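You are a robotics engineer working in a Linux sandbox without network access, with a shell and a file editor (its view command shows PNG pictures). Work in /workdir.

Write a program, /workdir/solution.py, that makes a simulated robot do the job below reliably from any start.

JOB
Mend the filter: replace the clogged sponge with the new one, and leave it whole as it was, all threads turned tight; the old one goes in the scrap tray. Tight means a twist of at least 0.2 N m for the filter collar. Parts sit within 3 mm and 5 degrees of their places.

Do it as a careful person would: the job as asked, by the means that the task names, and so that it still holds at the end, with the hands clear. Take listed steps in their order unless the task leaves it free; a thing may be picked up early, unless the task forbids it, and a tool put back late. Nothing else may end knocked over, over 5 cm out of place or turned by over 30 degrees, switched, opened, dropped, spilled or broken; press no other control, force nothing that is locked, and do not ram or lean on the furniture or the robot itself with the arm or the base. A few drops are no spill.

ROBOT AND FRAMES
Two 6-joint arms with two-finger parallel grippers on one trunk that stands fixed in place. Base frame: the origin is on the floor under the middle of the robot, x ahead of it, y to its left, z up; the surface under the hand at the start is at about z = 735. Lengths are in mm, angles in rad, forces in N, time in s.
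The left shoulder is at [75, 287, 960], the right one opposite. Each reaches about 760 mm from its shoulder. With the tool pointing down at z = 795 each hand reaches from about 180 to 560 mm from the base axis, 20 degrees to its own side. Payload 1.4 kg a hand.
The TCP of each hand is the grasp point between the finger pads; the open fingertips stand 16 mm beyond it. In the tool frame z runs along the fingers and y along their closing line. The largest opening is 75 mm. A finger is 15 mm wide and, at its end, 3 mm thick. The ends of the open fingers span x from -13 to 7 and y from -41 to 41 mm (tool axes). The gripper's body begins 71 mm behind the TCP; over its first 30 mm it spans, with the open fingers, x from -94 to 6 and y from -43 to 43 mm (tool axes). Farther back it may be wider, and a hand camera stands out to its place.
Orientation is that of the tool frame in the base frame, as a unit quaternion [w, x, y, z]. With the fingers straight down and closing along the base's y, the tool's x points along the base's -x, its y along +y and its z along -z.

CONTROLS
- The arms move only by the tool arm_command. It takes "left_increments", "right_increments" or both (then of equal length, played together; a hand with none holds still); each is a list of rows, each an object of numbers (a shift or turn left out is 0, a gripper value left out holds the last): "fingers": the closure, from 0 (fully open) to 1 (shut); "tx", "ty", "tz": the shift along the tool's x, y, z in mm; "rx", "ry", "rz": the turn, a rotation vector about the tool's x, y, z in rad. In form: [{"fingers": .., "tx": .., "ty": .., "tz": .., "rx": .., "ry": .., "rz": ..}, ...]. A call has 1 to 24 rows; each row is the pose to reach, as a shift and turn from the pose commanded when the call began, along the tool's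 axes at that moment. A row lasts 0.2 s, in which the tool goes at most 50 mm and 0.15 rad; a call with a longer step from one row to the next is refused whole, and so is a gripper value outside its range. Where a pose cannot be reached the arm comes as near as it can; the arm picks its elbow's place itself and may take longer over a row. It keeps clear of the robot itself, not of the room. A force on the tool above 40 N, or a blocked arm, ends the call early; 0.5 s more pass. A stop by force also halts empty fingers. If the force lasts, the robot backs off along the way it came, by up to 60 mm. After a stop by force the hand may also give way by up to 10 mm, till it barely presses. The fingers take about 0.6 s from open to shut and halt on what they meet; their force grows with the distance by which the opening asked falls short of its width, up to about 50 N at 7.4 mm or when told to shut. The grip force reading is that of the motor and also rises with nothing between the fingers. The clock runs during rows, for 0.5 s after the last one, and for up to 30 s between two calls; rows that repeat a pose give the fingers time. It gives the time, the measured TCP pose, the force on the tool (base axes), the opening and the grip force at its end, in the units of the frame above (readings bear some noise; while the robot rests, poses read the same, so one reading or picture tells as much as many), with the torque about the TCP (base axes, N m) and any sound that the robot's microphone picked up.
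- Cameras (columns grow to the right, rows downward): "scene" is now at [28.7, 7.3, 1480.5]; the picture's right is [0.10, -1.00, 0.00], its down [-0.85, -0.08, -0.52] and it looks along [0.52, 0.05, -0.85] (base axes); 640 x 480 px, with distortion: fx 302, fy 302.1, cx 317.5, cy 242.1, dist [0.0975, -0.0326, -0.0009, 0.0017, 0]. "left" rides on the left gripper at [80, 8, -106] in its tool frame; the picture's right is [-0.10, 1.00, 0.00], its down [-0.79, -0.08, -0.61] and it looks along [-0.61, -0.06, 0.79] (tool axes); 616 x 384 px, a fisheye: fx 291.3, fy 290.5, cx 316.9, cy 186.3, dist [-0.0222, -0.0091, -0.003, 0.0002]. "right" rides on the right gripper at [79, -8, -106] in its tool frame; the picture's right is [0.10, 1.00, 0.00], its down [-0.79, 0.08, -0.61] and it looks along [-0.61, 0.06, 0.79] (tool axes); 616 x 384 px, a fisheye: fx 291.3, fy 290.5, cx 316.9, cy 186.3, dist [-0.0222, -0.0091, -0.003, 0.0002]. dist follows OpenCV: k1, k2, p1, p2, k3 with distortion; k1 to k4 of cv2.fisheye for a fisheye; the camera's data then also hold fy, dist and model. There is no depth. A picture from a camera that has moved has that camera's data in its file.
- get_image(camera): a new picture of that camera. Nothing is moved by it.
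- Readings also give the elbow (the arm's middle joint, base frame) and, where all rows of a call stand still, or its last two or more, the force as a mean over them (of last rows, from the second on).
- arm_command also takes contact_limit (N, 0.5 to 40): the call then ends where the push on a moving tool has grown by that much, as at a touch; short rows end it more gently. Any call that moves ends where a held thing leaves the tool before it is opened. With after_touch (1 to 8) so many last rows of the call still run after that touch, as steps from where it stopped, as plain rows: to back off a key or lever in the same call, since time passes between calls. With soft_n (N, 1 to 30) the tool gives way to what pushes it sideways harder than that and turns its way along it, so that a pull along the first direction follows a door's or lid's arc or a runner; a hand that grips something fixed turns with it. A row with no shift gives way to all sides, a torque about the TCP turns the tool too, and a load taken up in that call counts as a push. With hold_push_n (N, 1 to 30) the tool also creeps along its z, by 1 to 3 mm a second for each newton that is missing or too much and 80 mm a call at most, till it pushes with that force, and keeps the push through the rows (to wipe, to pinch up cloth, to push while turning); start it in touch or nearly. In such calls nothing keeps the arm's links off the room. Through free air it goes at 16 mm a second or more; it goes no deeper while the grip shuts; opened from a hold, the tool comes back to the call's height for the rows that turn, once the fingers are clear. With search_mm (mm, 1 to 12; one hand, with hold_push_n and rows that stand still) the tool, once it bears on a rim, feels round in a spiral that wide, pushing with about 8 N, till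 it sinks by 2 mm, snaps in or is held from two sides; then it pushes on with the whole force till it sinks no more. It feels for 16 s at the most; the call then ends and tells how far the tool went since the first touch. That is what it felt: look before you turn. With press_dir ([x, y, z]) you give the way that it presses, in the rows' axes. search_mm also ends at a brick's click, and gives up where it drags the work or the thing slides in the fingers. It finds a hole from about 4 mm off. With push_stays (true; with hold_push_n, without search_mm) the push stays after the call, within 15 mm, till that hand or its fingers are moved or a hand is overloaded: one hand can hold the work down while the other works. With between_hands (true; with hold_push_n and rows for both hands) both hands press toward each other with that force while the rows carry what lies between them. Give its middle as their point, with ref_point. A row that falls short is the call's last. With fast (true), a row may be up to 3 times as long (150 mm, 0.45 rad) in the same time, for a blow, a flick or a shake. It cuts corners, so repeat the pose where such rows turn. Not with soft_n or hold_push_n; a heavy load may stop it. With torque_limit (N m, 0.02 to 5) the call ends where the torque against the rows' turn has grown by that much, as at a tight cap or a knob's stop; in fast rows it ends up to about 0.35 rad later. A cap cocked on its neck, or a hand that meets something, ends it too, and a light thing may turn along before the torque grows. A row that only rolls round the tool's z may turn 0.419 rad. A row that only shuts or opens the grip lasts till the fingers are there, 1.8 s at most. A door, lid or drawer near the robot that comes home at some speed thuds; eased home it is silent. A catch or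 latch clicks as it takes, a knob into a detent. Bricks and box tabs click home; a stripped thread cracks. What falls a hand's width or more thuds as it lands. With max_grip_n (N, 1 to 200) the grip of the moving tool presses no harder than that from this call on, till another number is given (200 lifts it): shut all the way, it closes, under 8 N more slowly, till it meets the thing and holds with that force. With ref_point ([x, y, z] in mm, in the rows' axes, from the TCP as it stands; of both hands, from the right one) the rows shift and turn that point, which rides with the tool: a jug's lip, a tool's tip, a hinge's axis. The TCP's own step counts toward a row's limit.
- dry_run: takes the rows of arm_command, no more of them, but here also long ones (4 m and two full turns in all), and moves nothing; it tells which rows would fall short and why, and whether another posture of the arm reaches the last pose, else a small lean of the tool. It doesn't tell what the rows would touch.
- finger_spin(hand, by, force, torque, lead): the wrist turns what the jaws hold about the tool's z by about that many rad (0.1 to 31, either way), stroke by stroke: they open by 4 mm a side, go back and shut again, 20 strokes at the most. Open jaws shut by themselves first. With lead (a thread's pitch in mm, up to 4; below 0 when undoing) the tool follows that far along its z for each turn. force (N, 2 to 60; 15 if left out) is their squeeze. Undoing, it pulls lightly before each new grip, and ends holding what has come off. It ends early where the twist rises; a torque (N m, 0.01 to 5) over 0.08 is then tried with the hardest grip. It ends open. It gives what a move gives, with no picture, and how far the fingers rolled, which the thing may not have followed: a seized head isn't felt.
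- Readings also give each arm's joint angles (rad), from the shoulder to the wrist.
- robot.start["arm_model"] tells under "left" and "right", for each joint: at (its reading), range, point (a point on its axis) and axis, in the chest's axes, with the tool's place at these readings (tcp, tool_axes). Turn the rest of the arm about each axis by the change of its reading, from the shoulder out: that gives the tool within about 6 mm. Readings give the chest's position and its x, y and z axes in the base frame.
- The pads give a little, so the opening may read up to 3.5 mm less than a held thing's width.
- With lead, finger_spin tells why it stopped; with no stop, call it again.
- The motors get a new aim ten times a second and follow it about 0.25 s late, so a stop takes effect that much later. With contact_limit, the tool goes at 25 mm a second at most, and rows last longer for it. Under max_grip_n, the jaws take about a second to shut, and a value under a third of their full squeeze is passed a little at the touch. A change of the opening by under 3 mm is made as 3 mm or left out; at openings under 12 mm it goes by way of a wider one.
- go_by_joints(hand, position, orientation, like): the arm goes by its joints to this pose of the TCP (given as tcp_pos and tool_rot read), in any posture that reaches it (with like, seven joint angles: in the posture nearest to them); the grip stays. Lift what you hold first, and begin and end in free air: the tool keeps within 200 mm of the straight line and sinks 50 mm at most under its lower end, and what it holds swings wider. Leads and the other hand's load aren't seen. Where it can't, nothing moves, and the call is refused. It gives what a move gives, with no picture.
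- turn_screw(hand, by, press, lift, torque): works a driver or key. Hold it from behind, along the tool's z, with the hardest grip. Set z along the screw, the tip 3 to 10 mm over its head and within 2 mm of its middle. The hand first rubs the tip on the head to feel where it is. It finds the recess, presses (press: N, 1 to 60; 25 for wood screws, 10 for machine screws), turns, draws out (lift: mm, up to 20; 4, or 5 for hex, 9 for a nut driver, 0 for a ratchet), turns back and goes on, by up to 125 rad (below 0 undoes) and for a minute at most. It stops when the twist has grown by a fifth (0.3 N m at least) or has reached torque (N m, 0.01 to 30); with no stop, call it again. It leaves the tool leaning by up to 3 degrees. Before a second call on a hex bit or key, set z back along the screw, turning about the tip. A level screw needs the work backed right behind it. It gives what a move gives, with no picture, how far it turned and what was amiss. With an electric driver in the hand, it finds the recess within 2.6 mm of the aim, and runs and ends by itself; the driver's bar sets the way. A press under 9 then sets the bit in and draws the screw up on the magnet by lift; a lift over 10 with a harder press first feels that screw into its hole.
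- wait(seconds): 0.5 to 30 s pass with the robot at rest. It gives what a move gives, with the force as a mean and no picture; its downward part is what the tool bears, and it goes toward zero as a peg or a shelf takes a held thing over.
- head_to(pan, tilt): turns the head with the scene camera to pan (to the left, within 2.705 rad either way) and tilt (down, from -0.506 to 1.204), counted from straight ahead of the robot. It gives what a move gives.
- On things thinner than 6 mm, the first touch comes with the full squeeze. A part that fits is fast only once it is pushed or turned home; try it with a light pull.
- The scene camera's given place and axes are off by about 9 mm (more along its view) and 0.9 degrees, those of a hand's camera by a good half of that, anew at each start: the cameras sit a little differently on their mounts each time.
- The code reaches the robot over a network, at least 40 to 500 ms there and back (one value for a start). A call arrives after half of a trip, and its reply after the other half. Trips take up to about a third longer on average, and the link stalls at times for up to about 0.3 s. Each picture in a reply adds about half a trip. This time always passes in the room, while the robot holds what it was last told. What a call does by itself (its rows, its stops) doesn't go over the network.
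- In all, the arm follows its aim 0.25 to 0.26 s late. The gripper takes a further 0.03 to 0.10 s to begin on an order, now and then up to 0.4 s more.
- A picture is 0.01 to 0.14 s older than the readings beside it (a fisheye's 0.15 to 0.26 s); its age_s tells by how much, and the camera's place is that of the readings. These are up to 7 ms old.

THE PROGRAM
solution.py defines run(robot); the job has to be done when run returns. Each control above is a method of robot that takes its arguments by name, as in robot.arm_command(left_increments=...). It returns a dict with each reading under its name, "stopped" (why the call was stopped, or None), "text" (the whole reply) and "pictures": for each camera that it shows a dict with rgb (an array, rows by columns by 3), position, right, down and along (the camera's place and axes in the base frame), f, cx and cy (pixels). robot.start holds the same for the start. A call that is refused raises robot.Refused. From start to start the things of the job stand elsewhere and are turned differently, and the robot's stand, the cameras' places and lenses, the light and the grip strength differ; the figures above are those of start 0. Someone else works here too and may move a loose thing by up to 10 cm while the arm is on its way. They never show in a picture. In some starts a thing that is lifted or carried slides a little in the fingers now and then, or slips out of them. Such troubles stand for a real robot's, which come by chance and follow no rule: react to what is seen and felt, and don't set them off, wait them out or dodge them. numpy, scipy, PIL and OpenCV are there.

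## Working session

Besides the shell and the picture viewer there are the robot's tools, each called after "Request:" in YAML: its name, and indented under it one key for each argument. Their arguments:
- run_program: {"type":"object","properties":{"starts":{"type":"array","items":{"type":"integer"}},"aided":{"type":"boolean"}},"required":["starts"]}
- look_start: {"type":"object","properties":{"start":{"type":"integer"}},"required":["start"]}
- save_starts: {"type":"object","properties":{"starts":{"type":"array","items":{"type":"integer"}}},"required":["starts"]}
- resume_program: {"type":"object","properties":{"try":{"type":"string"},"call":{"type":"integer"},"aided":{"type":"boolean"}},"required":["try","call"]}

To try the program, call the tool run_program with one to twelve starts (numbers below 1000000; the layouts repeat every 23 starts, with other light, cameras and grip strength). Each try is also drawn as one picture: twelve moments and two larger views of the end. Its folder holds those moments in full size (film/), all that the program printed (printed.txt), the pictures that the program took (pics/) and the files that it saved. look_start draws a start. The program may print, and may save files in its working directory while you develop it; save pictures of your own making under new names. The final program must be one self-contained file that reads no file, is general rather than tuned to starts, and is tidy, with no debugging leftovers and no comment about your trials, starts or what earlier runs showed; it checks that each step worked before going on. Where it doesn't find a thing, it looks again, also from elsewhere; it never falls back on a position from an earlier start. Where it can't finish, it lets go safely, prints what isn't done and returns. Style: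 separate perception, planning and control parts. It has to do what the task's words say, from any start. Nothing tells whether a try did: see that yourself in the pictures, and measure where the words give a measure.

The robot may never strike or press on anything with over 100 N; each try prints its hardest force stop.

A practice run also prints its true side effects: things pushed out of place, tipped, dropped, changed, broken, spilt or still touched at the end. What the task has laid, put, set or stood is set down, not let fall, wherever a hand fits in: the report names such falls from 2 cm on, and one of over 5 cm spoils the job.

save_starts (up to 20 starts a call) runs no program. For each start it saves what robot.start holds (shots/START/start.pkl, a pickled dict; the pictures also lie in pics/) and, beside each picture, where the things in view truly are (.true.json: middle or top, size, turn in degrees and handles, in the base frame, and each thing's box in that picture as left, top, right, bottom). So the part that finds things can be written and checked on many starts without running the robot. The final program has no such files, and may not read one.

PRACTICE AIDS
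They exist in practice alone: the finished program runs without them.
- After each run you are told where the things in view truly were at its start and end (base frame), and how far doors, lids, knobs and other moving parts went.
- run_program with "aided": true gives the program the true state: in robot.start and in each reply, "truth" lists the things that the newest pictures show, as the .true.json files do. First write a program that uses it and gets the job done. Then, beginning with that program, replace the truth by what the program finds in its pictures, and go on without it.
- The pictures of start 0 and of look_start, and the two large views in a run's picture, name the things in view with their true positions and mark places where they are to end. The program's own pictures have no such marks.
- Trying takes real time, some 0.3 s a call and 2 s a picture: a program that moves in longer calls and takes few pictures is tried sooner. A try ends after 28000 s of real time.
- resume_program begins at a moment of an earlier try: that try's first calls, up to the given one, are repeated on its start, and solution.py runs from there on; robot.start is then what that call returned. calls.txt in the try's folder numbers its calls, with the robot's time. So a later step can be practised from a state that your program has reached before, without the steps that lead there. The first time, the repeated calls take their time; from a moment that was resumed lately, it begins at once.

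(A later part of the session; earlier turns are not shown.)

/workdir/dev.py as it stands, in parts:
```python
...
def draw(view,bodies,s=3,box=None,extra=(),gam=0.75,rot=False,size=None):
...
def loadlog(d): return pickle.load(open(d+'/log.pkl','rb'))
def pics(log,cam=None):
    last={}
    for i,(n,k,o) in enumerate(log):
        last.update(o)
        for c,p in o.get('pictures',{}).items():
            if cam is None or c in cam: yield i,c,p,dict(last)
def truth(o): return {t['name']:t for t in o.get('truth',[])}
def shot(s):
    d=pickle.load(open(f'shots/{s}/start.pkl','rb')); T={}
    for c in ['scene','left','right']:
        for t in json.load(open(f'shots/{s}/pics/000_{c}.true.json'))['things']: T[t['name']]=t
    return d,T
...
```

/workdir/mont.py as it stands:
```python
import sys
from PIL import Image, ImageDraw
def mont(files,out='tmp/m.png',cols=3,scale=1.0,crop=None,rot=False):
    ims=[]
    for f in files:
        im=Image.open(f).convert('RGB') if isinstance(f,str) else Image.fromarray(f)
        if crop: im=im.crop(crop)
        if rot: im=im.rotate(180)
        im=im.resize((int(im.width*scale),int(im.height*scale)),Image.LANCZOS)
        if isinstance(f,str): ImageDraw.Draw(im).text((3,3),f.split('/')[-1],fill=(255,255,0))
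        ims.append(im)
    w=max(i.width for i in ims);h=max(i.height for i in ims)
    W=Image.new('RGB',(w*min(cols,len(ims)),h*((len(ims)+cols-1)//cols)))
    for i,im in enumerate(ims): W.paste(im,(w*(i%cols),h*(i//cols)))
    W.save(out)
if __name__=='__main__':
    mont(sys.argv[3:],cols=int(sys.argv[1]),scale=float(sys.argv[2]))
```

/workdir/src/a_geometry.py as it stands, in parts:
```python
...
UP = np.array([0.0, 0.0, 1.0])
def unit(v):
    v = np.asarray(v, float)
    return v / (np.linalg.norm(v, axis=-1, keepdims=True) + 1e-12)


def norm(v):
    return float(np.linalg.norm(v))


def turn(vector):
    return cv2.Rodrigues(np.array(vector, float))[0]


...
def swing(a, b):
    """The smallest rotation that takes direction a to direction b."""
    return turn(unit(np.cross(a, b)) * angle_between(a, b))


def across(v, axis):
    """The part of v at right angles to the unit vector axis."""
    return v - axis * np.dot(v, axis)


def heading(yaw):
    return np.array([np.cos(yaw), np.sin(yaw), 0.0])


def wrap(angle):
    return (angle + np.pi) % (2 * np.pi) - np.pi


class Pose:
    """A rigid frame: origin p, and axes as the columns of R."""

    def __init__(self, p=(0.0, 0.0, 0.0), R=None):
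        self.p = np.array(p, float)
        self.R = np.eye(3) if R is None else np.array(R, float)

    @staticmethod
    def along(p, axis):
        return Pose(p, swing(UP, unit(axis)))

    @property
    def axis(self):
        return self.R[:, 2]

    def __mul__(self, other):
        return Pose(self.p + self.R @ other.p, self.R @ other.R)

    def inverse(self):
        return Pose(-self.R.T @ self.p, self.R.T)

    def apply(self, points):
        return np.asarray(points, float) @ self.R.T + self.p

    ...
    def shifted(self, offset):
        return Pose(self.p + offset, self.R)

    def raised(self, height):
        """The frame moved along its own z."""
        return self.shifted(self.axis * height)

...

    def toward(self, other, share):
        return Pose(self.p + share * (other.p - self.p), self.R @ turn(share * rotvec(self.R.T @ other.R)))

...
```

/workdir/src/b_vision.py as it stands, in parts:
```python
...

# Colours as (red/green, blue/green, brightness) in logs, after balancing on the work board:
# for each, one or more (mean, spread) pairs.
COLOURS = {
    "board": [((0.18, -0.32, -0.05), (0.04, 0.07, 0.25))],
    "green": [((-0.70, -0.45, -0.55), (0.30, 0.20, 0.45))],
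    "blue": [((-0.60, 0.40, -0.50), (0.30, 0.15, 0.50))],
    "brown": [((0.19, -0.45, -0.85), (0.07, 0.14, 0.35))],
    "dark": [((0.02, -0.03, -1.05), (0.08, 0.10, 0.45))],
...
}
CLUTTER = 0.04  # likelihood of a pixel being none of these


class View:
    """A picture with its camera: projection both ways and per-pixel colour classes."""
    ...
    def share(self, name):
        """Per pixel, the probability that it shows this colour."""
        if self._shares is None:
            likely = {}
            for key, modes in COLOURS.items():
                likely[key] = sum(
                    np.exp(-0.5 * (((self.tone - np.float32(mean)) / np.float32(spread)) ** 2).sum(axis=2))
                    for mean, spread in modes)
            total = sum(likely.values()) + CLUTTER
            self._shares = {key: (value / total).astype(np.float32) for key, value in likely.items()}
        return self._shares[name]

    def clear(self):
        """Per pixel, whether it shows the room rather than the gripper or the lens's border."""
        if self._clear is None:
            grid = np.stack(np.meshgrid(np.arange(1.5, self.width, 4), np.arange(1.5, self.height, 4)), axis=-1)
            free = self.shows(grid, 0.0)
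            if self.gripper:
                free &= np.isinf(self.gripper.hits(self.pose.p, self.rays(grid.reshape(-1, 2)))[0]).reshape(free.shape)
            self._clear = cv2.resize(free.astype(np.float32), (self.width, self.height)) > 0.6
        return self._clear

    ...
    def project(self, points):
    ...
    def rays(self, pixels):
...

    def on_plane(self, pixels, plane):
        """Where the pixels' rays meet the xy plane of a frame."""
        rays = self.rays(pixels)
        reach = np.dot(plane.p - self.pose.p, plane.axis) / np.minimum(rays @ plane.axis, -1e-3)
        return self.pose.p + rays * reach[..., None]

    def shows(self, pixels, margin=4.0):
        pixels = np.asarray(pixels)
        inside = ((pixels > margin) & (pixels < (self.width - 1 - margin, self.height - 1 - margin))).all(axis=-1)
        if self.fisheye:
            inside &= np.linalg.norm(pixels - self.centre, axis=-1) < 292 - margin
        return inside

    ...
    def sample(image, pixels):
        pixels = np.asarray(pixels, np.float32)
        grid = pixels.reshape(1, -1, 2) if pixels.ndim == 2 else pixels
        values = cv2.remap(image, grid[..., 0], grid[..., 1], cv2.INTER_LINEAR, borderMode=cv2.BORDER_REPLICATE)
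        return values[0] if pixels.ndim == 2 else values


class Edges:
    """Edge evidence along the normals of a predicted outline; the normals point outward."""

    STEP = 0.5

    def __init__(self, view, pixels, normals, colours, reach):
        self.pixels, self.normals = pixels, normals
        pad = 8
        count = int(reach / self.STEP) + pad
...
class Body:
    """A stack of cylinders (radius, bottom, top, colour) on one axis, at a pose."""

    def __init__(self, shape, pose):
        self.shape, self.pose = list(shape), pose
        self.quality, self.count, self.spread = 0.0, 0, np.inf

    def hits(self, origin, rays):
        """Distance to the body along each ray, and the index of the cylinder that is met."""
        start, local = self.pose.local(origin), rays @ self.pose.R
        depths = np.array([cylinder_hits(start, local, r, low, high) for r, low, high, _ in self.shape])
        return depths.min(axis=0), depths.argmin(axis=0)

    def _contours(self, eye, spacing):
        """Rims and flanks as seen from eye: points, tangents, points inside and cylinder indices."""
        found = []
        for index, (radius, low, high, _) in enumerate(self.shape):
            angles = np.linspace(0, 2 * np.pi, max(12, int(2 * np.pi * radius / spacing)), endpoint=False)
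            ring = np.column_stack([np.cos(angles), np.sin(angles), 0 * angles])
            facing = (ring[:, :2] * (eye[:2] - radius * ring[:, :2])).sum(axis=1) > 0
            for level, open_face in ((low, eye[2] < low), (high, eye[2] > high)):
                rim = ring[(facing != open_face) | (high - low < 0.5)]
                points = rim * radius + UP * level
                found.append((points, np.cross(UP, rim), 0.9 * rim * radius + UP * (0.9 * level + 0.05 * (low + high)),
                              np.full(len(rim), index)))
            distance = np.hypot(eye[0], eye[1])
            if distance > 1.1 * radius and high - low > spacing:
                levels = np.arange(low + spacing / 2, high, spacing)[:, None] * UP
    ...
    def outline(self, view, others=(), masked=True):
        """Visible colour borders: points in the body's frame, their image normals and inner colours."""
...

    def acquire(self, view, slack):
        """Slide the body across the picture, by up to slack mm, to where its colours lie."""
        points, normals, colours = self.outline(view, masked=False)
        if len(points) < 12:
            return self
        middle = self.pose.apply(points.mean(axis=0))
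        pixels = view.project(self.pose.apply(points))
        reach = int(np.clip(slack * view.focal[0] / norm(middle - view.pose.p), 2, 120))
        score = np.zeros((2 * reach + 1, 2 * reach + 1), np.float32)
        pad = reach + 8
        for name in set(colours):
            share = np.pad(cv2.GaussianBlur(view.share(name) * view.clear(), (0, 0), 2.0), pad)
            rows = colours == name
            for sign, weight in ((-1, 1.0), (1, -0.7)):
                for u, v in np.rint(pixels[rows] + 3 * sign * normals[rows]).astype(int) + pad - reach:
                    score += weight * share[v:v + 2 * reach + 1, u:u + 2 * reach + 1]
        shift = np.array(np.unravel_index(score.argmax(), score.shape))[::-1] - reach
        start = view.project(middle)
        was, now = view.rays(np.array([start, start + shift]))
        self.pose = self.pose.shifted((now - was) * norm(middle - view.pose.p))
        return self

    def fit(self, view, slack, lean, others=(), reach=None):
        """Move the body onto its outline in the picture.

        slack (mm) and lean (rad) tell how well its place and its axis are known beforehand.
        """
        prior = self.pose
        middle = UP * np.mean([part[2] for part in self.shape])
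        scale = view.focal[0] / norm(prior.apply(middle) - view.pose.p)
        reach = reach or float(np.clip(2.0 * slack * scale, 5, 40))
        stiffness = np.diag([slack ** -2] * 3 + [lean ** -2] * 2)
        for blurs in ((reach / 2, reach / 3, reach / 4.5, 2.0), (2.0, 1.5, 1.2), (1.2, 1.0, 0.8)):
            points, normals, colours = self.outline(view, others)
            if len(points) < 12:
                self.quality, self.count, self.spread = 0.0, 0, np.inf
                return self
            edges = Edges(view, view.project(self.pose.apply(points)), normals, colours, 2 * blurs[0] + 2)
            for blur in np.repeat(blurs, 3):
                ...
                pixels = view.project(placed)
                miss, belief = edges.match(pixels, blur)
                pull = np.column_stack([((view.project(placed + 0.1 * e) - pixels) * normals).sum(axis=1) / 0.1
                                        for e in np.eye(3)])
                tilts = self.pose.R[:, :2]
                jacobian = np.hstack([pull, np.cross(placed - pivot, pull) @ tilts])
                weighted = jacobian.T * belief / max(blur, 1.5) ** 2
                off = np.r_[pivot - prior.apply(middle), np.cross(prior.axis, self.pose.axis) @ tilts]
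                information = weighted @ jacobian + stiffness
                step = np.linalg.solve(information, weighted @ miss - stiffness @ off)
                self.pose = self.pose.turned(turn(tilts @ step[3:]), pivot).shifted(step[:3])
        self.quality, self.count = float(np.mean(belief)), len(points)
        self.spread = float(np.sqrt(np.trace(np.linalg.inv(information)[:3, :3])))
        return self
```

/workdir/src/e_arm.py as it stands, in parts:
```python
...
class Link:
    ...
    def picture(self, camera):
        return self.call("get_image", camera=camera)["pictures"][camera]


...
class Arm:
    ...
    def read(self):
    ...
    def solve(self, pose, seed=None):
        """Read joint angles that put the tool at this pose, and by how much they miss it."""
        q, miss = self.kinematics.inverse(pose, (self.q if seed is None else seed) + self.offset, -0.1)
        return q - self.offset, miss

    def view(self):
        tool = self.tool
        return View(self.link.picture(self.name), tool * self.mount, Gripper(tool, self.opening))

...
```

View /workdir/tmp/m.png

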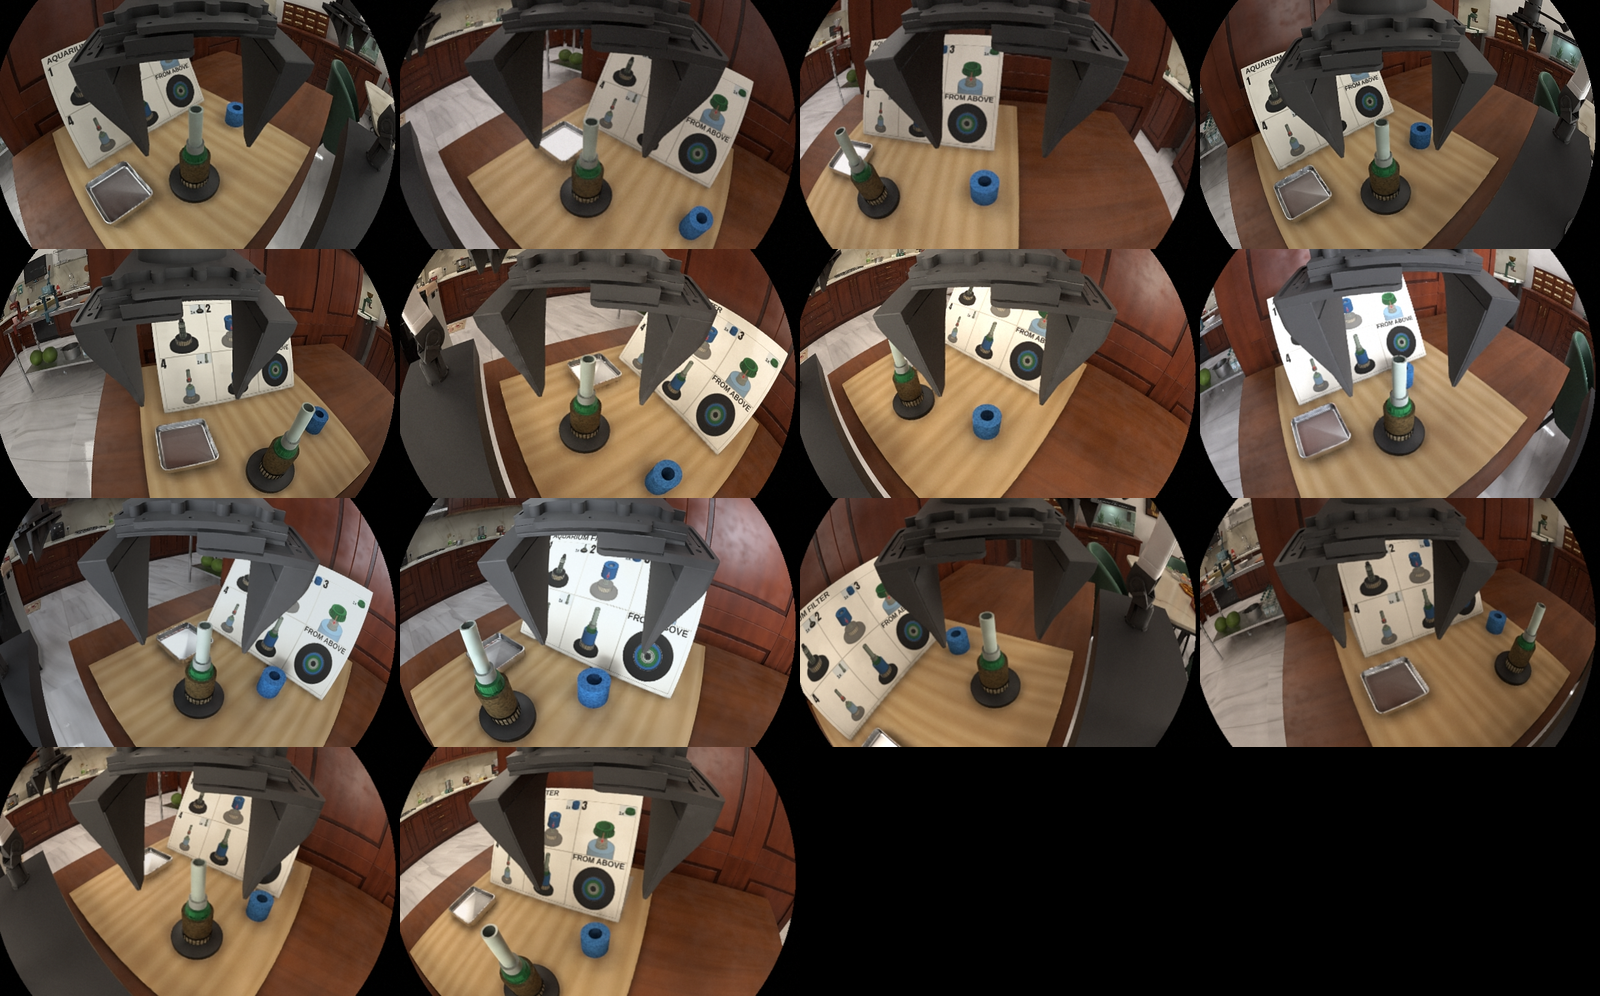

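```bash
cd /workdir && cat > an5.py <<'EOF'
from dev import *
import os
def scenes():
    for s in range(23):
        for r in ('016','017'):
            d=f'runs/{r}_start{s}'
            if os.path.exists(d):
                i,c,p,o=list(pics(loadlog(d),['scene']))[-1]; T=shot(s)[1]; T.update(truth(o)); yield s,p,T
def boardpose(T):
    t=T['scrap tray'] if 'scrap tray' in T else T['airlift scrap']; yaw=np.radians(t['yaw']+90); R=turn(UP*yaw)
    return Pose(np.r_[t.get('centre',t.get('top'))[:2],744]-R@(-50,180,0),R)
if __name__=='__main__':
  ims=[]
  for s,p,T in scenes():
    v=View(p); B=boardpose(T)
    def tone(P): return np.median(v.sample(v.tone,v.project(P)),axis=0)
    face=np.array([(65+(z)*0.36,y,z) for y in np.linspace(-180,180,12) for z in np.linspace(30,240,8)])
    N=np.array(T['new sponge']['centre'])
    b=Body(NEW_SPONGE,Pose(N-UP*25)); b.acquire(v,30).fit(v,10,0.01)
    print(s,'leaf',tone(B.apply(face)),'blue',tone(b.pose.apply(np.random.randn(50,3)*8+(0,0,25))),'%.2f'%b.quality,b.pose.p-N+UP*25,'table',tone(B.apply([(x,-360,0) for x in range(-100,200,20)])))
    if s in (0,1,4,8,11,21):
        ex=[v.project(B.apply([(65+z*k,y,z) for y in (-210,210) for z in (0,265)])) for k in (0.27,0.36,0.47)]+[v.project(B.apply([(x,y,0) for y in (-310,310) for x in (-275,275)]))]
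        ims.append(draw(v,[],extra=[np.vstack([e+d for d in ((0,0),(.4,0),(0,.4),(.4,.4))]) for e in ex],size=520))
  mont(ims)
EOF
./py an5.py
```

```text
0 leaf [ 0.02 -0.07  0.36] blue [-0.52  0.35 -0.31] 0.88 [-5.4   8.14 -8.86] table [ 0.51 -0.46 -0.84]
1 leaf [ 0.   -0.06  0.49] blue [-0.55  0.36 -0.36] 0.88 [ 5.88 -6.07  8.38] table [ 0.43 -0.34 -0.75]
2 leaf [ 0.01 -0.07  0.42] blue [-0.55  0.35 -0.32] 0.89 [-3.66  8.12 -4.64] table [ 0.48 -0.44 -0.82]
3 leaf [ 0.02 -0.08  0.32] blue [-0.53  0.36 -0.37] 0.88 [-5.71 -4.06 -9.89] table [ 0.46 -0.42 -0.9 ]
4 leaf [-0.02 -0.05  0.63] blue [-0.56  0.37 -0.46] 0.88 [ 8.46  1.9  -1.55] table [ 0.48 -0.42 -0.78]
5 leaf [ 0.   -0.07  0.39] blue [ 0.03 -0.05 -0.97] 0.43 [-11.76  -4.67  -0.28] table [ 0.05 -0.05 -0.85]
6 leaf [ 0.02 -0.06  0.35] blue [-0.53  0.36 -0.27] 0.89 [ 0.54 -0.44  0.25] table [ 0.47 -0.4  -0.8 ]
7 leaf [ 0.03 -0.08  0.27] blue [-0.51  0.35 -0.35] 0.88 [ 7.41 -4.25  1.56] table [ 0.44 -0.36 -0.83]
8 leaf [-0.02 -0.05  0.59] blue [-0.54  0.38 -0.5 ] 0.89 [-2.04 -4.25 -0.78] table [ 0.46 -0.39 -0.82]
9 leaf [ 0.02 -0.07  0.41] blue [-0.54  0.36 -0.32] 0.89 [2.72 9.96 0.89] table [ 0.44 -0.34 -0.82]
10 leaf [-0.   -0.07  0.51] blue [-0.59  0.37 -0.29] 0.88 [ -7.55 -16.71  -0.01] table [ 0.47 -0.43 -0.81]
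11 leaf [ 0.01 -0.07  0.46] blue [-0.57  0.36 -0.35] 0.89 [-14.49  -5.37  -6.4 ] table [ 0.5  -0.51 -0.97]
13 leaf [ 0.03 -0.08  0.22] blue [-0.53  0.36 -0.3 ] 0.88 [  0.08 -14.23   3.32] table [ 0.45 -0.41 -0.88]
14 leaf [-0.   -0.06  0.53] blue [-0.55  0.37 -0.38] 0.89 [-9.47  0.75 -5.5 ] table [ 0.48 -0.43 -0.75]
15 leaf [ 0.01 -0.07  0.47] blue [-0.57  0.37 -0.44] 0.89 [ 5.96 -6.83  2.05] table [ 0.47 -0.37 -0.82]
17 leaf [ 0.01 -0.07  0.5 ] blue [-0.56  0.37 -0.4 ] 0.89 [ 4.51 -6.97  1.57] table [ 0.48 -0.42 -0.76]
18 leaf [-0.   -0.05  0.58] blue [-0.57  0.37 -0.25] 0.88 [10.82 -0.4   5.36] table [ 0.48 -0.42 -0.76]
20 leaf [ 0.02 -0.08  0.34] blue [-0.55  0.36 -0.45] 0.88 [ 1.46  8.76 -4.89] table [ 0.49 -0.46 -0.9 ]
21 leaf [ 0.01 -0.07  0.42] blue [-0.55  0.36 -0.35] 0.88 [-7.65 -8.96 -8.  ] table [ 0.48 -0.44 -0.89]
22 leaf [ 0.01 -0.07  0.47] blue [-0.55  0.36 -0.34] 0.88 [-5.51 -1.97 -9.08] table [ 0.45 -0.4  -0.84]
```

View /workdir/tmp/m.png

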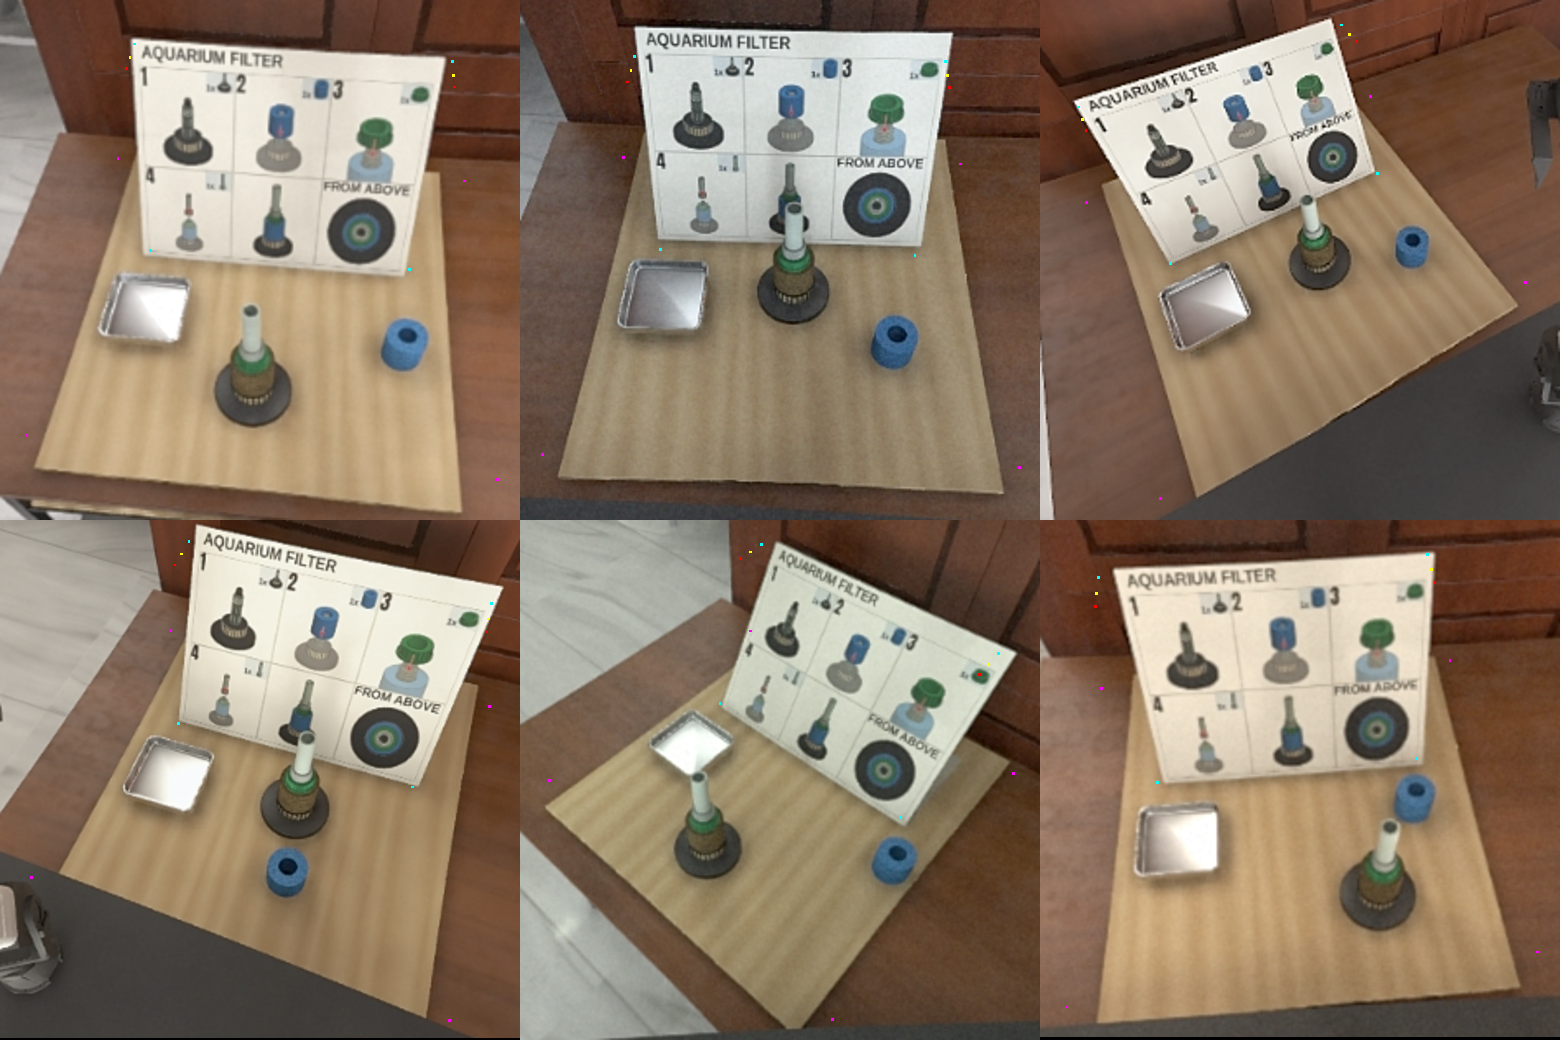

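```bash
cd /workdir && cat > an6.py <<'EOF'
from an5 import *
S={s:(p,T) for s,p,T in scenes()}
ims=[]
for s in (5,6):
    v=View(S[s][0])
    ex=[v.project([(x,y,919) for x in (-60,140) for y in np.arange(-440,441,10)]+[(x,y,919) for y in (-440,440) for x in np.arange(-60,141,10)]), v.project([(x,y,919) for x in (-80,160) for y in np.arange(-400,401,20)]+[(x,y,919) for y in (-400,400) for x in np.arange(-80,161,20)])]
    ims.append(draw(v,[],extra=ex,box=(0,120,640,480),s=1.6,gam=0.5))
i,c,p,o=list(pics(loadlog('runs/017_start15'),['right']))[1]
v=View(p)
ex=[v.project([(x,y,z) for x in (160,) for y in np.arange(-400,401,10)]) for z in (919,899,859)]
ims.append(draw(v,[],extra=ex,box=(0,0,616,384),s=1.5,gam=0.5,rot=True))
mont(ims,cols=2,scale=0.8)
EOF
./py an6.py
```

```text
(no output)
```

View /workdir/tmp/m.png

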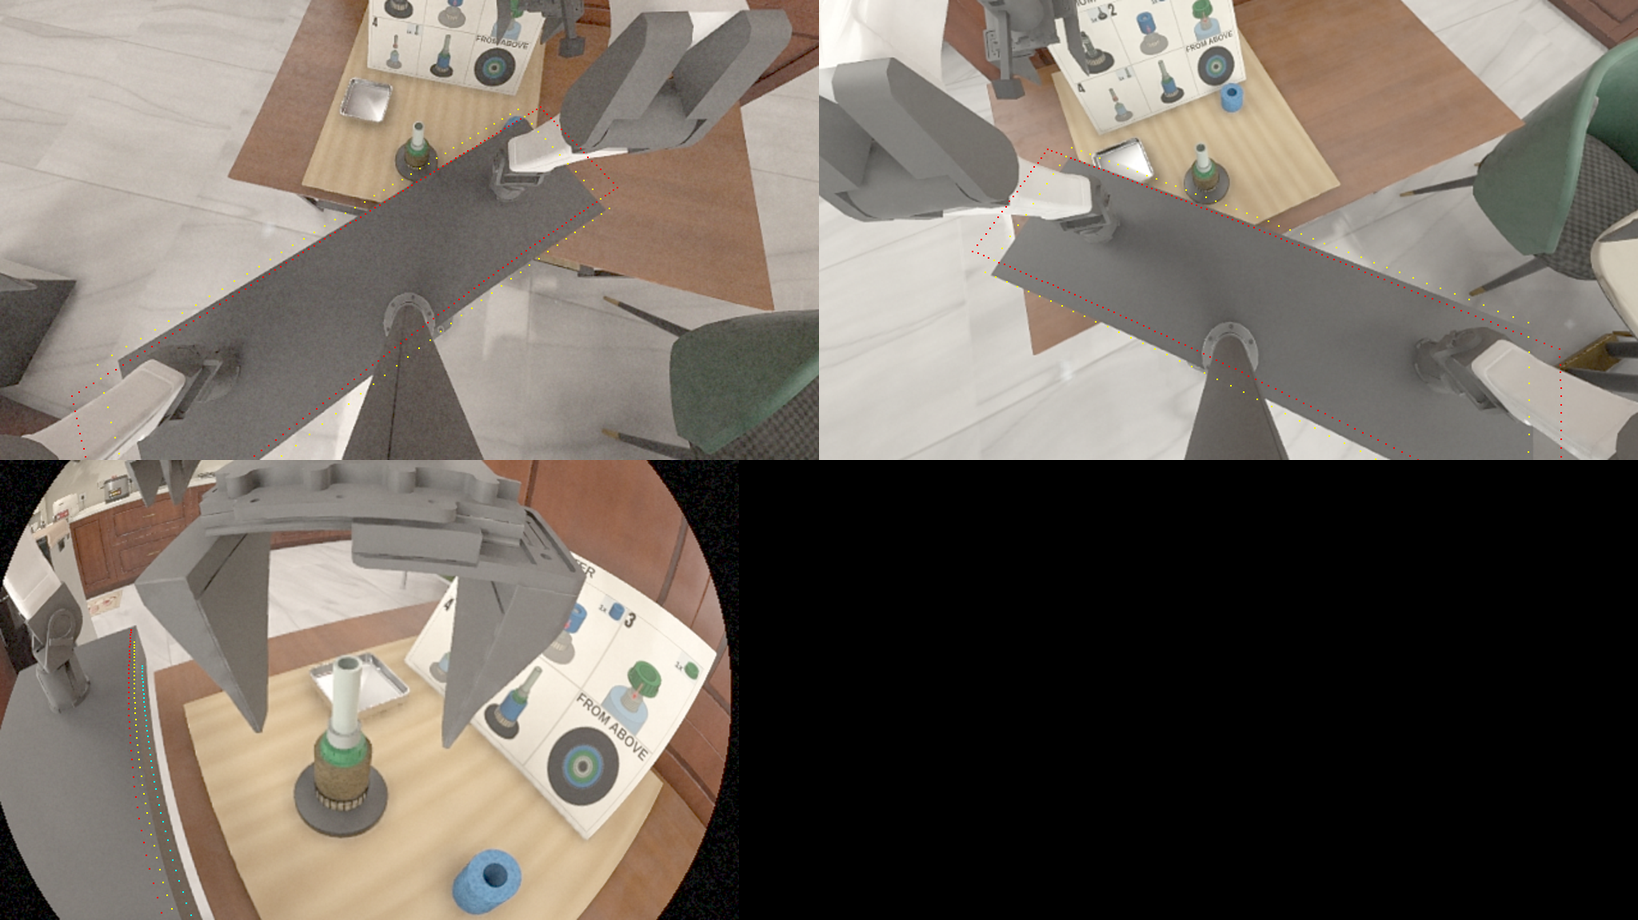

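```bash
cd /workdir && mkdir -p old && cp -r src old/src_v0 && cp exp1.py expbase.py old/ && ./py - <<'EOF'
import re
s=open('src/a_geometry.py').read()
s='''"""Mends the aquarium filter: swaps its clogged sponge for the new one and puts it together again."""

import itertools
import re

'''+s
s=s.replace('''def wrap(angle):
    return (angle + np.pi) % (2 * np.pi) - np.pi
''','''def bearing(v):
    return float(np.arctan2(v[1], v[0]))


def level(v):
    """The horizontal part of v."""
    return np.asarray(v, float) * (1, 1, 0)


def plane_grid(half_x, half_y, step):
    x, y = np.meshgrid(np.arange(-(half_x // step), half_x // step + 1), np.arange(-(half_y // step), half_y // step + 1))
    return step * np.column_stack([x.ravel(), y.ravel(), np.zeros(x.size)])
''')
s=s.replace('''def across(v, axis):
    """The part of v at right angles to the unit vector axis."""
    return v - axis * np.dot(v, axis)


''','')
s=s.replace('''    @property
    def axis(self):''','''    @staticmethod
    def upright(p, yaw=0.0):
        return Pose(p, turn(UP * yaw))

    @property
    def axis(self):''')
s=s.replace('''    def toward(self, other, share):''','''    def laid_on(self, other):
        """The frame moved onto another one's origin and z axis, with as little spin as can be."""
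        return Pose(other.p, swing(self.axis, other.axis) @ self.R)

    def toward(self, other, share):''')
s=s.rstrip()+'''


def box_distance(local, half):
    """Distance from points to a box round the origin; below zero inside it."""
    out = np.abs(local) - half
    return np.linalg.norm(np.maximum(out, 0), axis=1) + np.minimum(out.max(axis=1), 0)


class Box:
    """A solid that can hide things from a camera and be in an arm's way."""

    def __init__(self, pose, half):
        self.pose, self.half = pose, np.array(half, float)

    def hits(self, origin, rays):
        start, local = self.pose.local(origin), rays @ self.pose.R + 1e-9
        ends = np.array([(side * self.half - start) / local for side in (-1, 1)])
        enter, leave = ends.min(axis=0).max(axis=1), ends.max(axis=0).min(axis=1)
        return np.where((enter <= leave) & (enter > 0), enter, np.inf), None

    def distance(self, points):
        return box_distance(self.pose.local(points), self.half)
'''
open('src/a_geometry.py','w').write(s)

s=open('src/b_vision.py').read()
s=s.replace('"blue": [((-0.60, 0.40, -0.50), (0.30, 0.15, 0.50))]','"blue": [((-0.56, 0.37, -0.45), (0.28, 0.15, 0.50))]')
# one mode per colour
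s=re.sub(r'": \[(\(\(.*\)\))\],',r'": \1,',s)
s=s.replace('''# Colours as (red/green, blue/green, brightness) in logs, after balancing on the work board:
# for each, one or more (mean, spread) pairs.''','''# Mean and spread of (red/green, blue/green, brightness) in logs, after balancing on the work board.''')
s=s.replace('''            likely = {}
            for key, modes in COLOURS.items():
                likely[key] = sum(
                    np.exp(-0.5 * (((self.tone - np.float32(mean)) / np.float32(spread)) ** 2).sum(axis=2))
                    for mean, spread in modes)
''','''            likely = {key: np.exp(-0.5 * (((self.tone - np.float32(mean)) / np.float32(spread)) ** 2).sum(axis=2))
                      for key, (mean, spread) in COLOURS.items()}
''')
s=s.replace('''            self._clear = cv2.resize(free.astype(np.float32), (self.width, self.height)) > 0.6
''','''            self._clear = cv2.resize(free.astype(np.float32), (self.width, self.height))
''').replace('"""Per pixel, whether it shows the room rather than the gripper or the lens\'s border."""','"""Per pixel, 1 where it shows the room and 0 on the gripper or the lens\'s border."""')
a=s.index('    def on_plane('); b=s.index('    def shows(')
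s=s[:a]+'''    def open_to(self, points, solids):
        """For each point, whether none of the solids stands before it."""
        depth = np.linalg.norm(points - self.pose.p, axis=1)
        return np.all([depth > 0] + [solid.hits(self.pose.p, unit(points - self.pose.p))[0] > depth
                                     for solid in solids], axis=0)

'''+s[b:]
a=s.index('    @staticmethod\n    def sample('); b=s.index('class Edges')
s=s[:a]+'''    @staticmethod
    def sample(image, pixels):
        """The image at a table of pixels; zero outside it."""
        pixels = np.clip(pixels, -9, 9999).astype(np.float32)
        return np.concatenate([cv2.remap(image, part[..., 0], part[..., 1], cv2.INTER_LINEAR)
                               for part in np.array_split(pixels, len(pixels) // 30000 + 1)])


'''+s[b:]
s=s.replace('''    def __init__(self, shape, pose):
        self.shape, self.pose = list(shape), pose
        self.quality, self.count, self.spread = 0.0, 0, np.inf
''','''    def __init__(self, shape, pose):
        self.shape, self.pose = list(shape), pose
        self.match = 0.0  # how well its colours were found in a picture
        self.quality = 0.0  # how much of its outline was
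        self.seen_height = 0.0  # the mean height of that outline

    @property
    def radius(self):
        return max(radius for radius, _, _, _ in self.shape)

    @property
    def height(self):
        return max(high for _, _, high, _ in self.shape)

    @property
    def middle(self):
        return self.pose.apply(UP * self.height / 2)

    def distance(self, points):
        local = self.pose.local(points)
        radial = np.hypot(local[:, 0], local[:, 1])
        return np.min([box_distance(np.column_stack([radial, local[:, 2] - (low + high) / 2]), (radius, (high - low) / 2))
                       for radius, low, high, _ in self.shape], axis=0)
''')
a=s.index('    def acquire('); b=s.index('    def fit(')
s=s[:a]+'''    def seek(self, view, shifts, others=()):
        """Move the body by the one of these shifts that puts it best on its colours in the picture."""
        points, normals, colours = self.outline(view, masked=False)
        self.match = 0.0
        if len(points) < 12 or not len(shifts):
            return self
        thinned = slice(None, None, len(points) // 90 + 1)
        points, normals, colours = self.pose.apply(points[thinned]), normals[thinned], colours[thinned]
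        pixels = view.project(points)
        outward = PROBE_DEPTH * unit(view.rays(pixels + normals) - view.rays(pixels))

        def own_colour(probes, rows):
            found = np.zeros(probes.shape[:2])
            for name in set(colours[rows]):
                columns = colours[rows] == name
                found[:, columns] = view.sample(view.share(name), probes[:, columns])
            return found

        few = slice(None, None, 6)
        rough = view.project((points - outward)[few] + shifts[:, None])
        shifts = shifts[np.argsort(-(own_colour(rough, few) * view.sample(view.clear(), rough)).sum(axis=1))[:900]]
        inner, outer = (view.project(points + side * outward + shifts[:, None]) for side in (-1, 1))
        shown = view.sample(view.clear(), inner) * view.open_to(
            (points - outward + shifts[:, None]).reshape(-1, 3), others).reshape(inner.shape[:2])
        evidence = own_colour(inner, slice(None)) * (1 - 0.9 * own_colour(outer, slice(None)))
        score = (shown * evidence).sum(axis=1) / np.maximum(shown.sum(axis=1), 0.6 * len(points))
        self.pose, self.match = self.pose.shifted(shifts[score.argmax()]), float(score.max())
        return self

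'''+s[b:]
s=s.replace('CLUTTER = 0.04  # likelihood of a pixel being none of these\n','CLUTTER = 0.04  # likelihood of a pixel being none of these\nPROBE_DEPTH = 4.5  # colours are compared this far inside and outside an outline\n')
s=s.replace('''                self.quality, self.count, self.spread = 0.0, 0, np.inf
                return self''','''                self.quality = 0.0
                return self''')
s=s.replace('''        self.quality, self.count = float(np.mean(belief)), len(points)
        self.spread = float(np.sqrt(np.trace(np.linalg.inv(information)[:3, :3])))
''','''        self.quality, self.seen_height = float(np.sum(belief) / max(len(points), 30)), float(points[:, 2].mean())
''')
s=s.replace('''                information = weighted @ jacobian + stiffness
                step = np.linalg.solve(information, weighted @ miss - stiffness @ off)''','''                step = np.linalg.solve(weighted @ jacobian + stiffness, weighted @ miss - stiffness @ off)''')
s=s.replace('def fit(self, view, slack, lean, others=(), reach=None):','def fit(self, view, slack, lean, others=()):').replace('reach = reach or float(','reach = float(')
open('src/b_vision.py','w').write(s)
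EOF
cat > src/d_parts.py <<'EOF'


# =============================================================================
# Perception: the things of the job
# =============================================================================

BOARD_Z = 744.0
BOARD_HALF = (310.0, 275.0)
LEAFLET_FACE = Pose((138, 0, 130), turn((0, -1.047, 0)))  # in the board's frame; its x runs up the page
LEAFLET_HALF = (150.0, 210.0)
TRAY_HALF, TRAY_RIM, TRAY_FLOOR = 60.0, 22.0, 4.0

# Shapes as stacks of (radius, bottom, top, colour), from each part's own underside.
FOOT = [(54.6, 0, 10.7, "dark"), (30.4, 10.7, 40, "dark")]
POST = [(12.0, 40, 106, "dark"), (7.5, 106, 122, "dark")]
OLD_SPONGE = [(29, 0, 50, "brown")]
NEW_SPONGE = [(29, 0, 50, "blue")]
COLLAR = [(21.9, -0.7, 14.4, "green")]
TUBE = [(15.6, 0.5, 16.6, "pale"), (11.3, 16.6, 86, "pale")]
POST_TOP = POST[-1][2]

# The robot's own mounting plate and the mast of its head.
TRUNK = (Box(Pose((31, 0, 760)), (112, 402, 161)), Box(Pose((-10, 0, 1200)), (45, 45, 320)))

GOOD_MATCH, GOOD_FIT = 0.25, 0.42


class Part(Body):
    """A part of the filter. Its pose is None while it is not known where it is."""

    def __init__(self, name, shape, seat, grip_height, grip_width, squeeze):
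        super().__init__(shape, None)
        self.name = name
        self.seat = seat  # height of its underside in the finished filter
        self.grip_height, self.grip_width, self.squeeze = grip_height, grip_width, squeeze

    @property
    def standing(self):
        return self.pose.axis[2] > 0.9

    @property
    def reversible(self):
        return len(self.shape) == 1

    def resting_poses(self, point):
        """The ways in which it can stand or lie on the board at a point."""
        ground = level(point) + UP * BOARD_Z
        slope = (self.shape[-1][0] - self.radius) / (self.height - self.shape[0][2] + 1.0)
        turns = np.arange(0, np.pi if self.reversible else 2 * np.pi, np.pi / 8)
        lying = [Pose.along(ground + UP * self.radius - heading(yaw) * self.height / 2, heading(yaw) + UP * slope)
                 for yaw in turns]
        return [Pose(ground)] + lying


class Filter(Body):
    """The foot with the parts that sit on it."""

    name, standing = "filter", True

    def __init__(self, parts):
        super().__init__(FOOT, None)
        self.levels = {}
        for part in parts:
            self.add(part, part.seat)

    def add(self, part, height):
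        self.levels[part] = height
        self._restack()

    def remove(self, part):
        if part in self.levels:
            part.pose = self.pose.raised(self.levels.pop(part))
            self._restack()

    def without(self, part):
        return Body(self._stack([other for other in self.levels if other is not part]), self.pose)

    def resting_poses(self, point):
        return [Pose(level(point) + UP * BOARD_Z)]

    def _stack(self, parts):
        shape = FOOT + [(radius, low + self.levels[part], high + self.levels[part], colour)
                        for part in parts for radius, low, high, colour in part.shape]
        covered = max(high for _, _, high, _ in shape)
        return shape + [(radius, max(low, covered), high, colour) for radius, low, high, colour in POST
                        if high > covered + 3]

    def _restack(self):
        self.shape = self._stack(self.levels)


class Scene:
    """What is known of where things are."""

    def __init__(self):
        self.old_sponge = Part("clogged sponge", OLD_SPONGE, 40.0, 36.0, 54.0, 7.0)
        self.new_sponge = Part("new sponge", NEW_SPONGE, 40.0, 36.0, 54.0, 7.0)
        self.collar = Part("collar", COLLAR, 90.0, 19.0, 42.0, 200.0)
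        self.tube = Part("lift tube", TUBE, 108.0, 72.0, 20.0, 200.0)
        self.parts = (self.old_sponge, self.new_sponge, self.collar, self.tube)
        self.filter = Filter((self.old_sponge, self.collar, self.tube))
        self.board = self.leaflet = self.tray = None
        self.carried = set()

    def place_board(self, pose):
        self.board = pose
        self.leaflet = Box(pose * LEAFLET_FACE.raised(-90), (LEAFLET_HALF[0] + 5, LEAFLET_HALF[1] + 5, 95))

    def place_tray(self, pose):
        self.tray = Box(pose.raised(TRAY_RIM / 2), (TRAY_HALF, TRAY_HALF, TRAY_RIM / 2))

    def pose_of(self, part):
        return self.filter.pose.raised(self.filter.levels[part]) if part in self.filter.levels else part.pose

    def solids(self, *but):
        """All that stands on the board or belongs to the trunk."""
        loose = [part for part in self.parts if part not in self.filter.levels and part not in self.carried]
        return [solid for solid in (self.filter, self.leaflet, self.tray, *loose, *TRUNK)
                if solid is not None and solid.pose is not None and solid not in but]

    def floor_points(self, step, border=0.0):
        """Points on the board, and up to border beyond it, where something can stand."""
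        points = self.board.apply(plane_grid(BOARD_HALF[0] + border, BOARD_HALF[1] + border, step))
        return points[self.leaflet.distance(points + UP * 10) > 0]


def match_rectangles(view, rectangles, places, yaws, step):
    """The pose on the board's plane at which rectangles best enclose what their images show.

    Each rectangle is (frame, half sizes, image). Returns the pose and its contrast, from 0 to 1.
    """
    along = np.linspace(-0.85, 0.85, 7)
    sides = [(np.column_stack([0 * along + x + y * along, 0 * along + y + x * along, 0 * along]), np.array([x, y, 0]))
             for x, y in ((1, 0), (-1, 0), (0, 1), (0, -1))]
    size = max(max(half) for _, half, _ in rectangles)

    def contrast(places, yaw, band):
        total = 0.0
        for frame, half, image in rectangles:
            for sign in (-1, 1):
                probes = frame.apply(np.vstack([edge * (*half, 0) + sign * band * out for edge, out in sides]))
                pixels = view.project(probes @ turn(UP * yaw).T + places[:, None])
                total -= sign * (view.sample(image, pixels) * view.sample(view.clear(), pixels)).mean(axis=1)
        return total / len(rectangles)

    while True:
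        scores = np.array([contrast(places, yaw, max(step, 7.0)) + contrast(places, yaw, max(2 * step, 12.0))
                           for yaw in yaws]) / 2
        row, column = np.unravel_index(scores.argmax(), scores.shape)
        if step < 3:
            return Pose.upright(places[column], yaws[row]), float(scores.max())
        step /= 2
        places, yaws = places[column] + plane_grid(3 * step, 3 * step, step), yaws[row] + np.arange(-3, 4) * step / size


def find_board(view):
    """The work board with its leaflet, or None."""
    paper = ((view.tone[..., 2] > 0) & (view.tone[..., 1] > -0.2)).astype(np.float32)
    rectangles = [(Pose(), BOARD_HALF, view.share("board")), (LEAFLET_FACE, LEAFLET_HALF, paper)]
    places = plane_grid(300, 560, 24) + (480, 0, BOARD_Z)
    pose, contrast = match_rectangles(view, rectangles, places, np.arange(-1.5, 1.51, 0.09), 24)
    return pose if contrast > 0.2 else None


def find_tray(view, scene, points):
    """The tray near one of these points and how clearly it shows, or None."""
    others = scene.solids(scene.tray, scene.old_sponge)
    for solid in others:
        points = points[solid.distance(points + UP * 5) > 0.7 * TRAY_HALF]
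    points = points[view.open_to(points, [solid for solid in others if isinstance(solid, Box)])]
    if not len(points):
        return None, 0.0
    metal = (1 - view.share("board")) * (1 - view.share("blue")) * (view.tone[..., 2] > -1.0)
    rectangle = (Pose(UP * 0.6 * TRAY_RIM), (TRAY_HALF, TRAY_HALF), metal.astype(np.float32))
    pose, contrast = match_rectangles(view, [rectangle], points, np.arange(0, np.pi / 2, 0.2), 10)
    return (pose if contrast > 0.3 else None), contrast


def find_body(view, shape, poses, shifts, others, slack=12.0, lean=0.06):
    """The shape as it shows near one of these poses, moved by one of the shifts; or None."""
    guesses = sorted((Body(shape, pose).seek(view, shifts, others) for pose in poses), key=lambda body: -body.match)
    found = [body.fit(view, slack, lean, others).fit(view, 4.0, lean / 2, others)
             for body in guesses[:4] if body.match > max(GOOD_MATCH, 0.7 * guesses[0].match)]
    best = max(found, key=lambda body: body.quality + body.match, default=None)
    return best if best and best.quality > GOOD_FIT else None


def find_anywhere(view, scene, thing):
    """A thing wherever it shows on the board, standing or lying; or None."""
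    others = scene.solids(thing, *([] if thing is scene.tube else [scene.tray]))
    points = scene.floor_points(5.0, 120.0)
    points = points[view.shows(view.project(points))]
    if not len(points):
        return None
    centre = points[np.linalg.norm(points - np.median(points, axis=0), axis=1).argmin()]
    rough = Body(thing.shape, Pose(centre)).seek(view, points - centre, others)
    return find_body(view, thing.shape, thing.resting_poses(rough.pose.p), plane_grid(50, 50, 4.0), others, lean=0.1)


def find_level(view, scene, part, low, high):
    """The height between low and high at which a part shows on the filter's axis, or None."""
    rest = scene.filter.without(part)
    body = Body(part.shape, rest.pose).seek(view, np.arange(low, high + 0.1)[:, None] * rest.pose.axis)
    body.fit(view, 2.0, 0.01, [Body(FOOT, rest.pose)])
    place = rest.pose.local(body.pose.p)
    return float(place[2]) if body.match > GOOD_MATCH and body.quality > GOOD_FIT and norm(place[:2]) < 5 else None
EOF
cat > an7.py <<'EOF'
from an5 import *
import time
ims=[]
for s,p,T in scenes():
    t0=time.time(); v=View(p); B=boardpose(T); sc=Scene()
    b=find_board(v); t1=time.time()
    if b is None: print(s,'no board'); continue
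    sc.place_board(b)
    f=find_anywhere(v,sc,sc.filter); t2=time.time()
    if f: sc.filter.pose=f.pose
    n=find_anywhere(v,sc,sc.new_sponge); t3=time.time()
    if n: sc.new_sponge.pose=n.pose
    tr,c=find_tray(v,sc,sc.floor_points(10)); t4=time.time()
    def d(body,name,h): return 'None' if body is None else f"{(body.pose.p-np.array(T[name]['centre'])+UP*h).round()} z{body.pose.axis[2]:.2f} m{body.match:.2f} q{body.quality:.2f}"
    print(s,'board',(b.p-B.p).round()[:2],'%.3f'%(bearing(b.R[:,0])-bearing(B.R[:,0])),'| F',d(f,'filter foot',61),'| N',d(n,'new sponge',25),'| tray',None if tr is None else (tr.p-B.apply((-50,180,0))).round()[:2],'%.2f'%c,np.diff([t0,t1,t2,t3,t4]).round(1))
EOF
./py an7.py
```

```text
0 board [-15.  10.] -0.004 | F [-7. 10. -5.] z1.00 m0.57 q0.76 | N [-7.  8. -5.] z1.00 m0.90 q0.88 | tray [-4. 10.] 0.78 [1.  0.1 0.3 0.1]
1 board [11. -3.] -0.021 | F [ 5. -2. 14.] z1.00 m0.69 q0.79 | N [ 7. -6.  6.] z1.00 m0.95 q0.88 | tray [22.  8.] 0.68 [0.9 0.1 0.4 0.1]
2 board [-1. 13.] -0.025 | F [-6. 14.  7.] z1.00 m0.65 q0.79 | N [-5.  9. -2.] z1.00 m0.93 q0.89 | tray [11. 16.] 0.76 [1.  0.2 0.4 0.1]
3 board [-8. -4.] -0.018 | F [ -2.  -2. -11.] z1.00 m0.60 q0.78 | N [-5. -4. -8.] z1.00 m0.87 q0.88 | tray [ 0. -8.] 0.81 [1.1 0.2 0.4 0.1]
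4 board [6. 2.] 0.011 | F [ 9.  1. -7.] z1.00 m0.57 q0.76 | N [11.  0. -5.] z1.00 m0.86 q0.89 | tray [ 7. -2.] 0.77 [1.  0.2 0.4 0.1]
5 board [-10.  -7.] -0.004 | F [-6. -8. -3.] z1.00 m0.54 q0.76 | N None | tray [ -5. -15.] 0.78 [1.1 0.1 0.3 0.1]
6 board [-4. -2.] 0.013 | F [-6. -5.  8.] z1.00 m0.61 q0.75 | N [ 1. -0. -1.] z1.00 m0.92 q0.89 | tray [0. 8.] 0.51 [1.1 0.1 0.4 0.1]
7 board [ 6. -2.] 0.020 | F [ 8. -4. -2.] z1.00 m0.52 q0.75 | N [11. -6. -4.] z1.00 m0.87 q0.89 | tray [12. -3.] 0.83 [1.1 0.2 0.4 0.1]
8 board [ 3. -4.] -0.005 | F [-4. -5.  6.] z1.00 m0.62 q0.77 | N [-2. -4.  0.] z1.00 m0.93 q0.89 | tray [9. 1.] 0.77 [1.1 0.2 0.4 0.1]
9 board [ 6. 12.] -0.016 | F [ 1. 12.  8.] z1.00 m0.63 q0.78 | N [ 3. 10.  0.] z1.00 m0.94 q0.89 | tray [14. 18.] 0.74 [1.1 0.2 0.4 0.1]
10 board [ -7. -14.] -0.007 | F [-10. -14.   1.] z1.00 m0.68 q0.79 | N [ -7. -17.  -1.] z1.00 m0.91 q0.89 | tray [ -1. -14.] 0.75 [1.1 0.2 0.4 0.1]
11 board [-13.  -3.] -0.012 | F [-14.  -2.   0.] z1.00 m0.63 q0.78 | N [-16.  -4.  -3.] z1.00 m0.91 q0.89 | tray [-4. -4.] 0.70 [1.  0.2 0.4 0.1]
13 board [  2. -12.] -0.008 | F [ -1. -12.   2.] z1.00 m0.53 q0.75 | N [  3. -16.  -1.] z1.00 m0.87 q0.89 | tray [ 8. -9.] 0.76 [1.1 0.2 0.4 0.1]
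14 board [-13.   6.] -0.005 | F [-14.   5.  -0.] z1.00 m0.56 q0.77 | N [-11.   2.  -3.] z1.00 m0.88 q0.89 | tray [-9.  6.] 0.76 [1.  0.2 0.4 0.1]
15 board [ 6. -4.] 0.008 | F [ 5. -4.  0.] z1.00 m0.60 q0.78 | N [ 8. -7. -1.] z1.00 m0.92 q0.89 | tray [13.  1.] 0.75 [1.  0.1 0.4 0.1]
17 board [ 7. -6.] -0.012 | F [ 2. -7.  3.] z1.00 m0.67 q0.80 | N [ 6. -8. -1.] z1.00 m0.88 q0.89 | tray [12. -5.] 0.82 [1.  0.2 0.4 0.1]
18 board [8. 0.] 0.014 | F [14. -1. -3.] z1.00 m0.55 q0.79 | N [18. -1. -3.] z1.00 m0.83 q0.88 | tray [18.  2.] 0.76 [1.  0.2 0.4 0.2]
20 board [-2. 10.] -0.007 | F [ 2.  9. -4.] z1.00 m0.52 q0.76 | N [ 3.  8. -5.] z1.00 m0.85 q0.88 | tray [4. 7.] 0.81 [1.  0.2 0.4 0.1]
21 board [-6. -7.] -0.024 | F [-7. -5. -5.] z1.00 m0.58 q0.77 | N [-8. -9. -6.] z1.00 m0.88 q0.88 | tray [ 3. -9.] 0.82 [1.2 0.2 0.4 0.1]
22 board [-11.  -6.] -0.018 | F [ -0.  -4. -13.] z1.00 m0.64 q0.80 | N [-6. -2. -6.] z1.00 m0.82 q0.88 | tray [-3. -8.] 0.79 [1.1 0.2 0.4 0.1]
```

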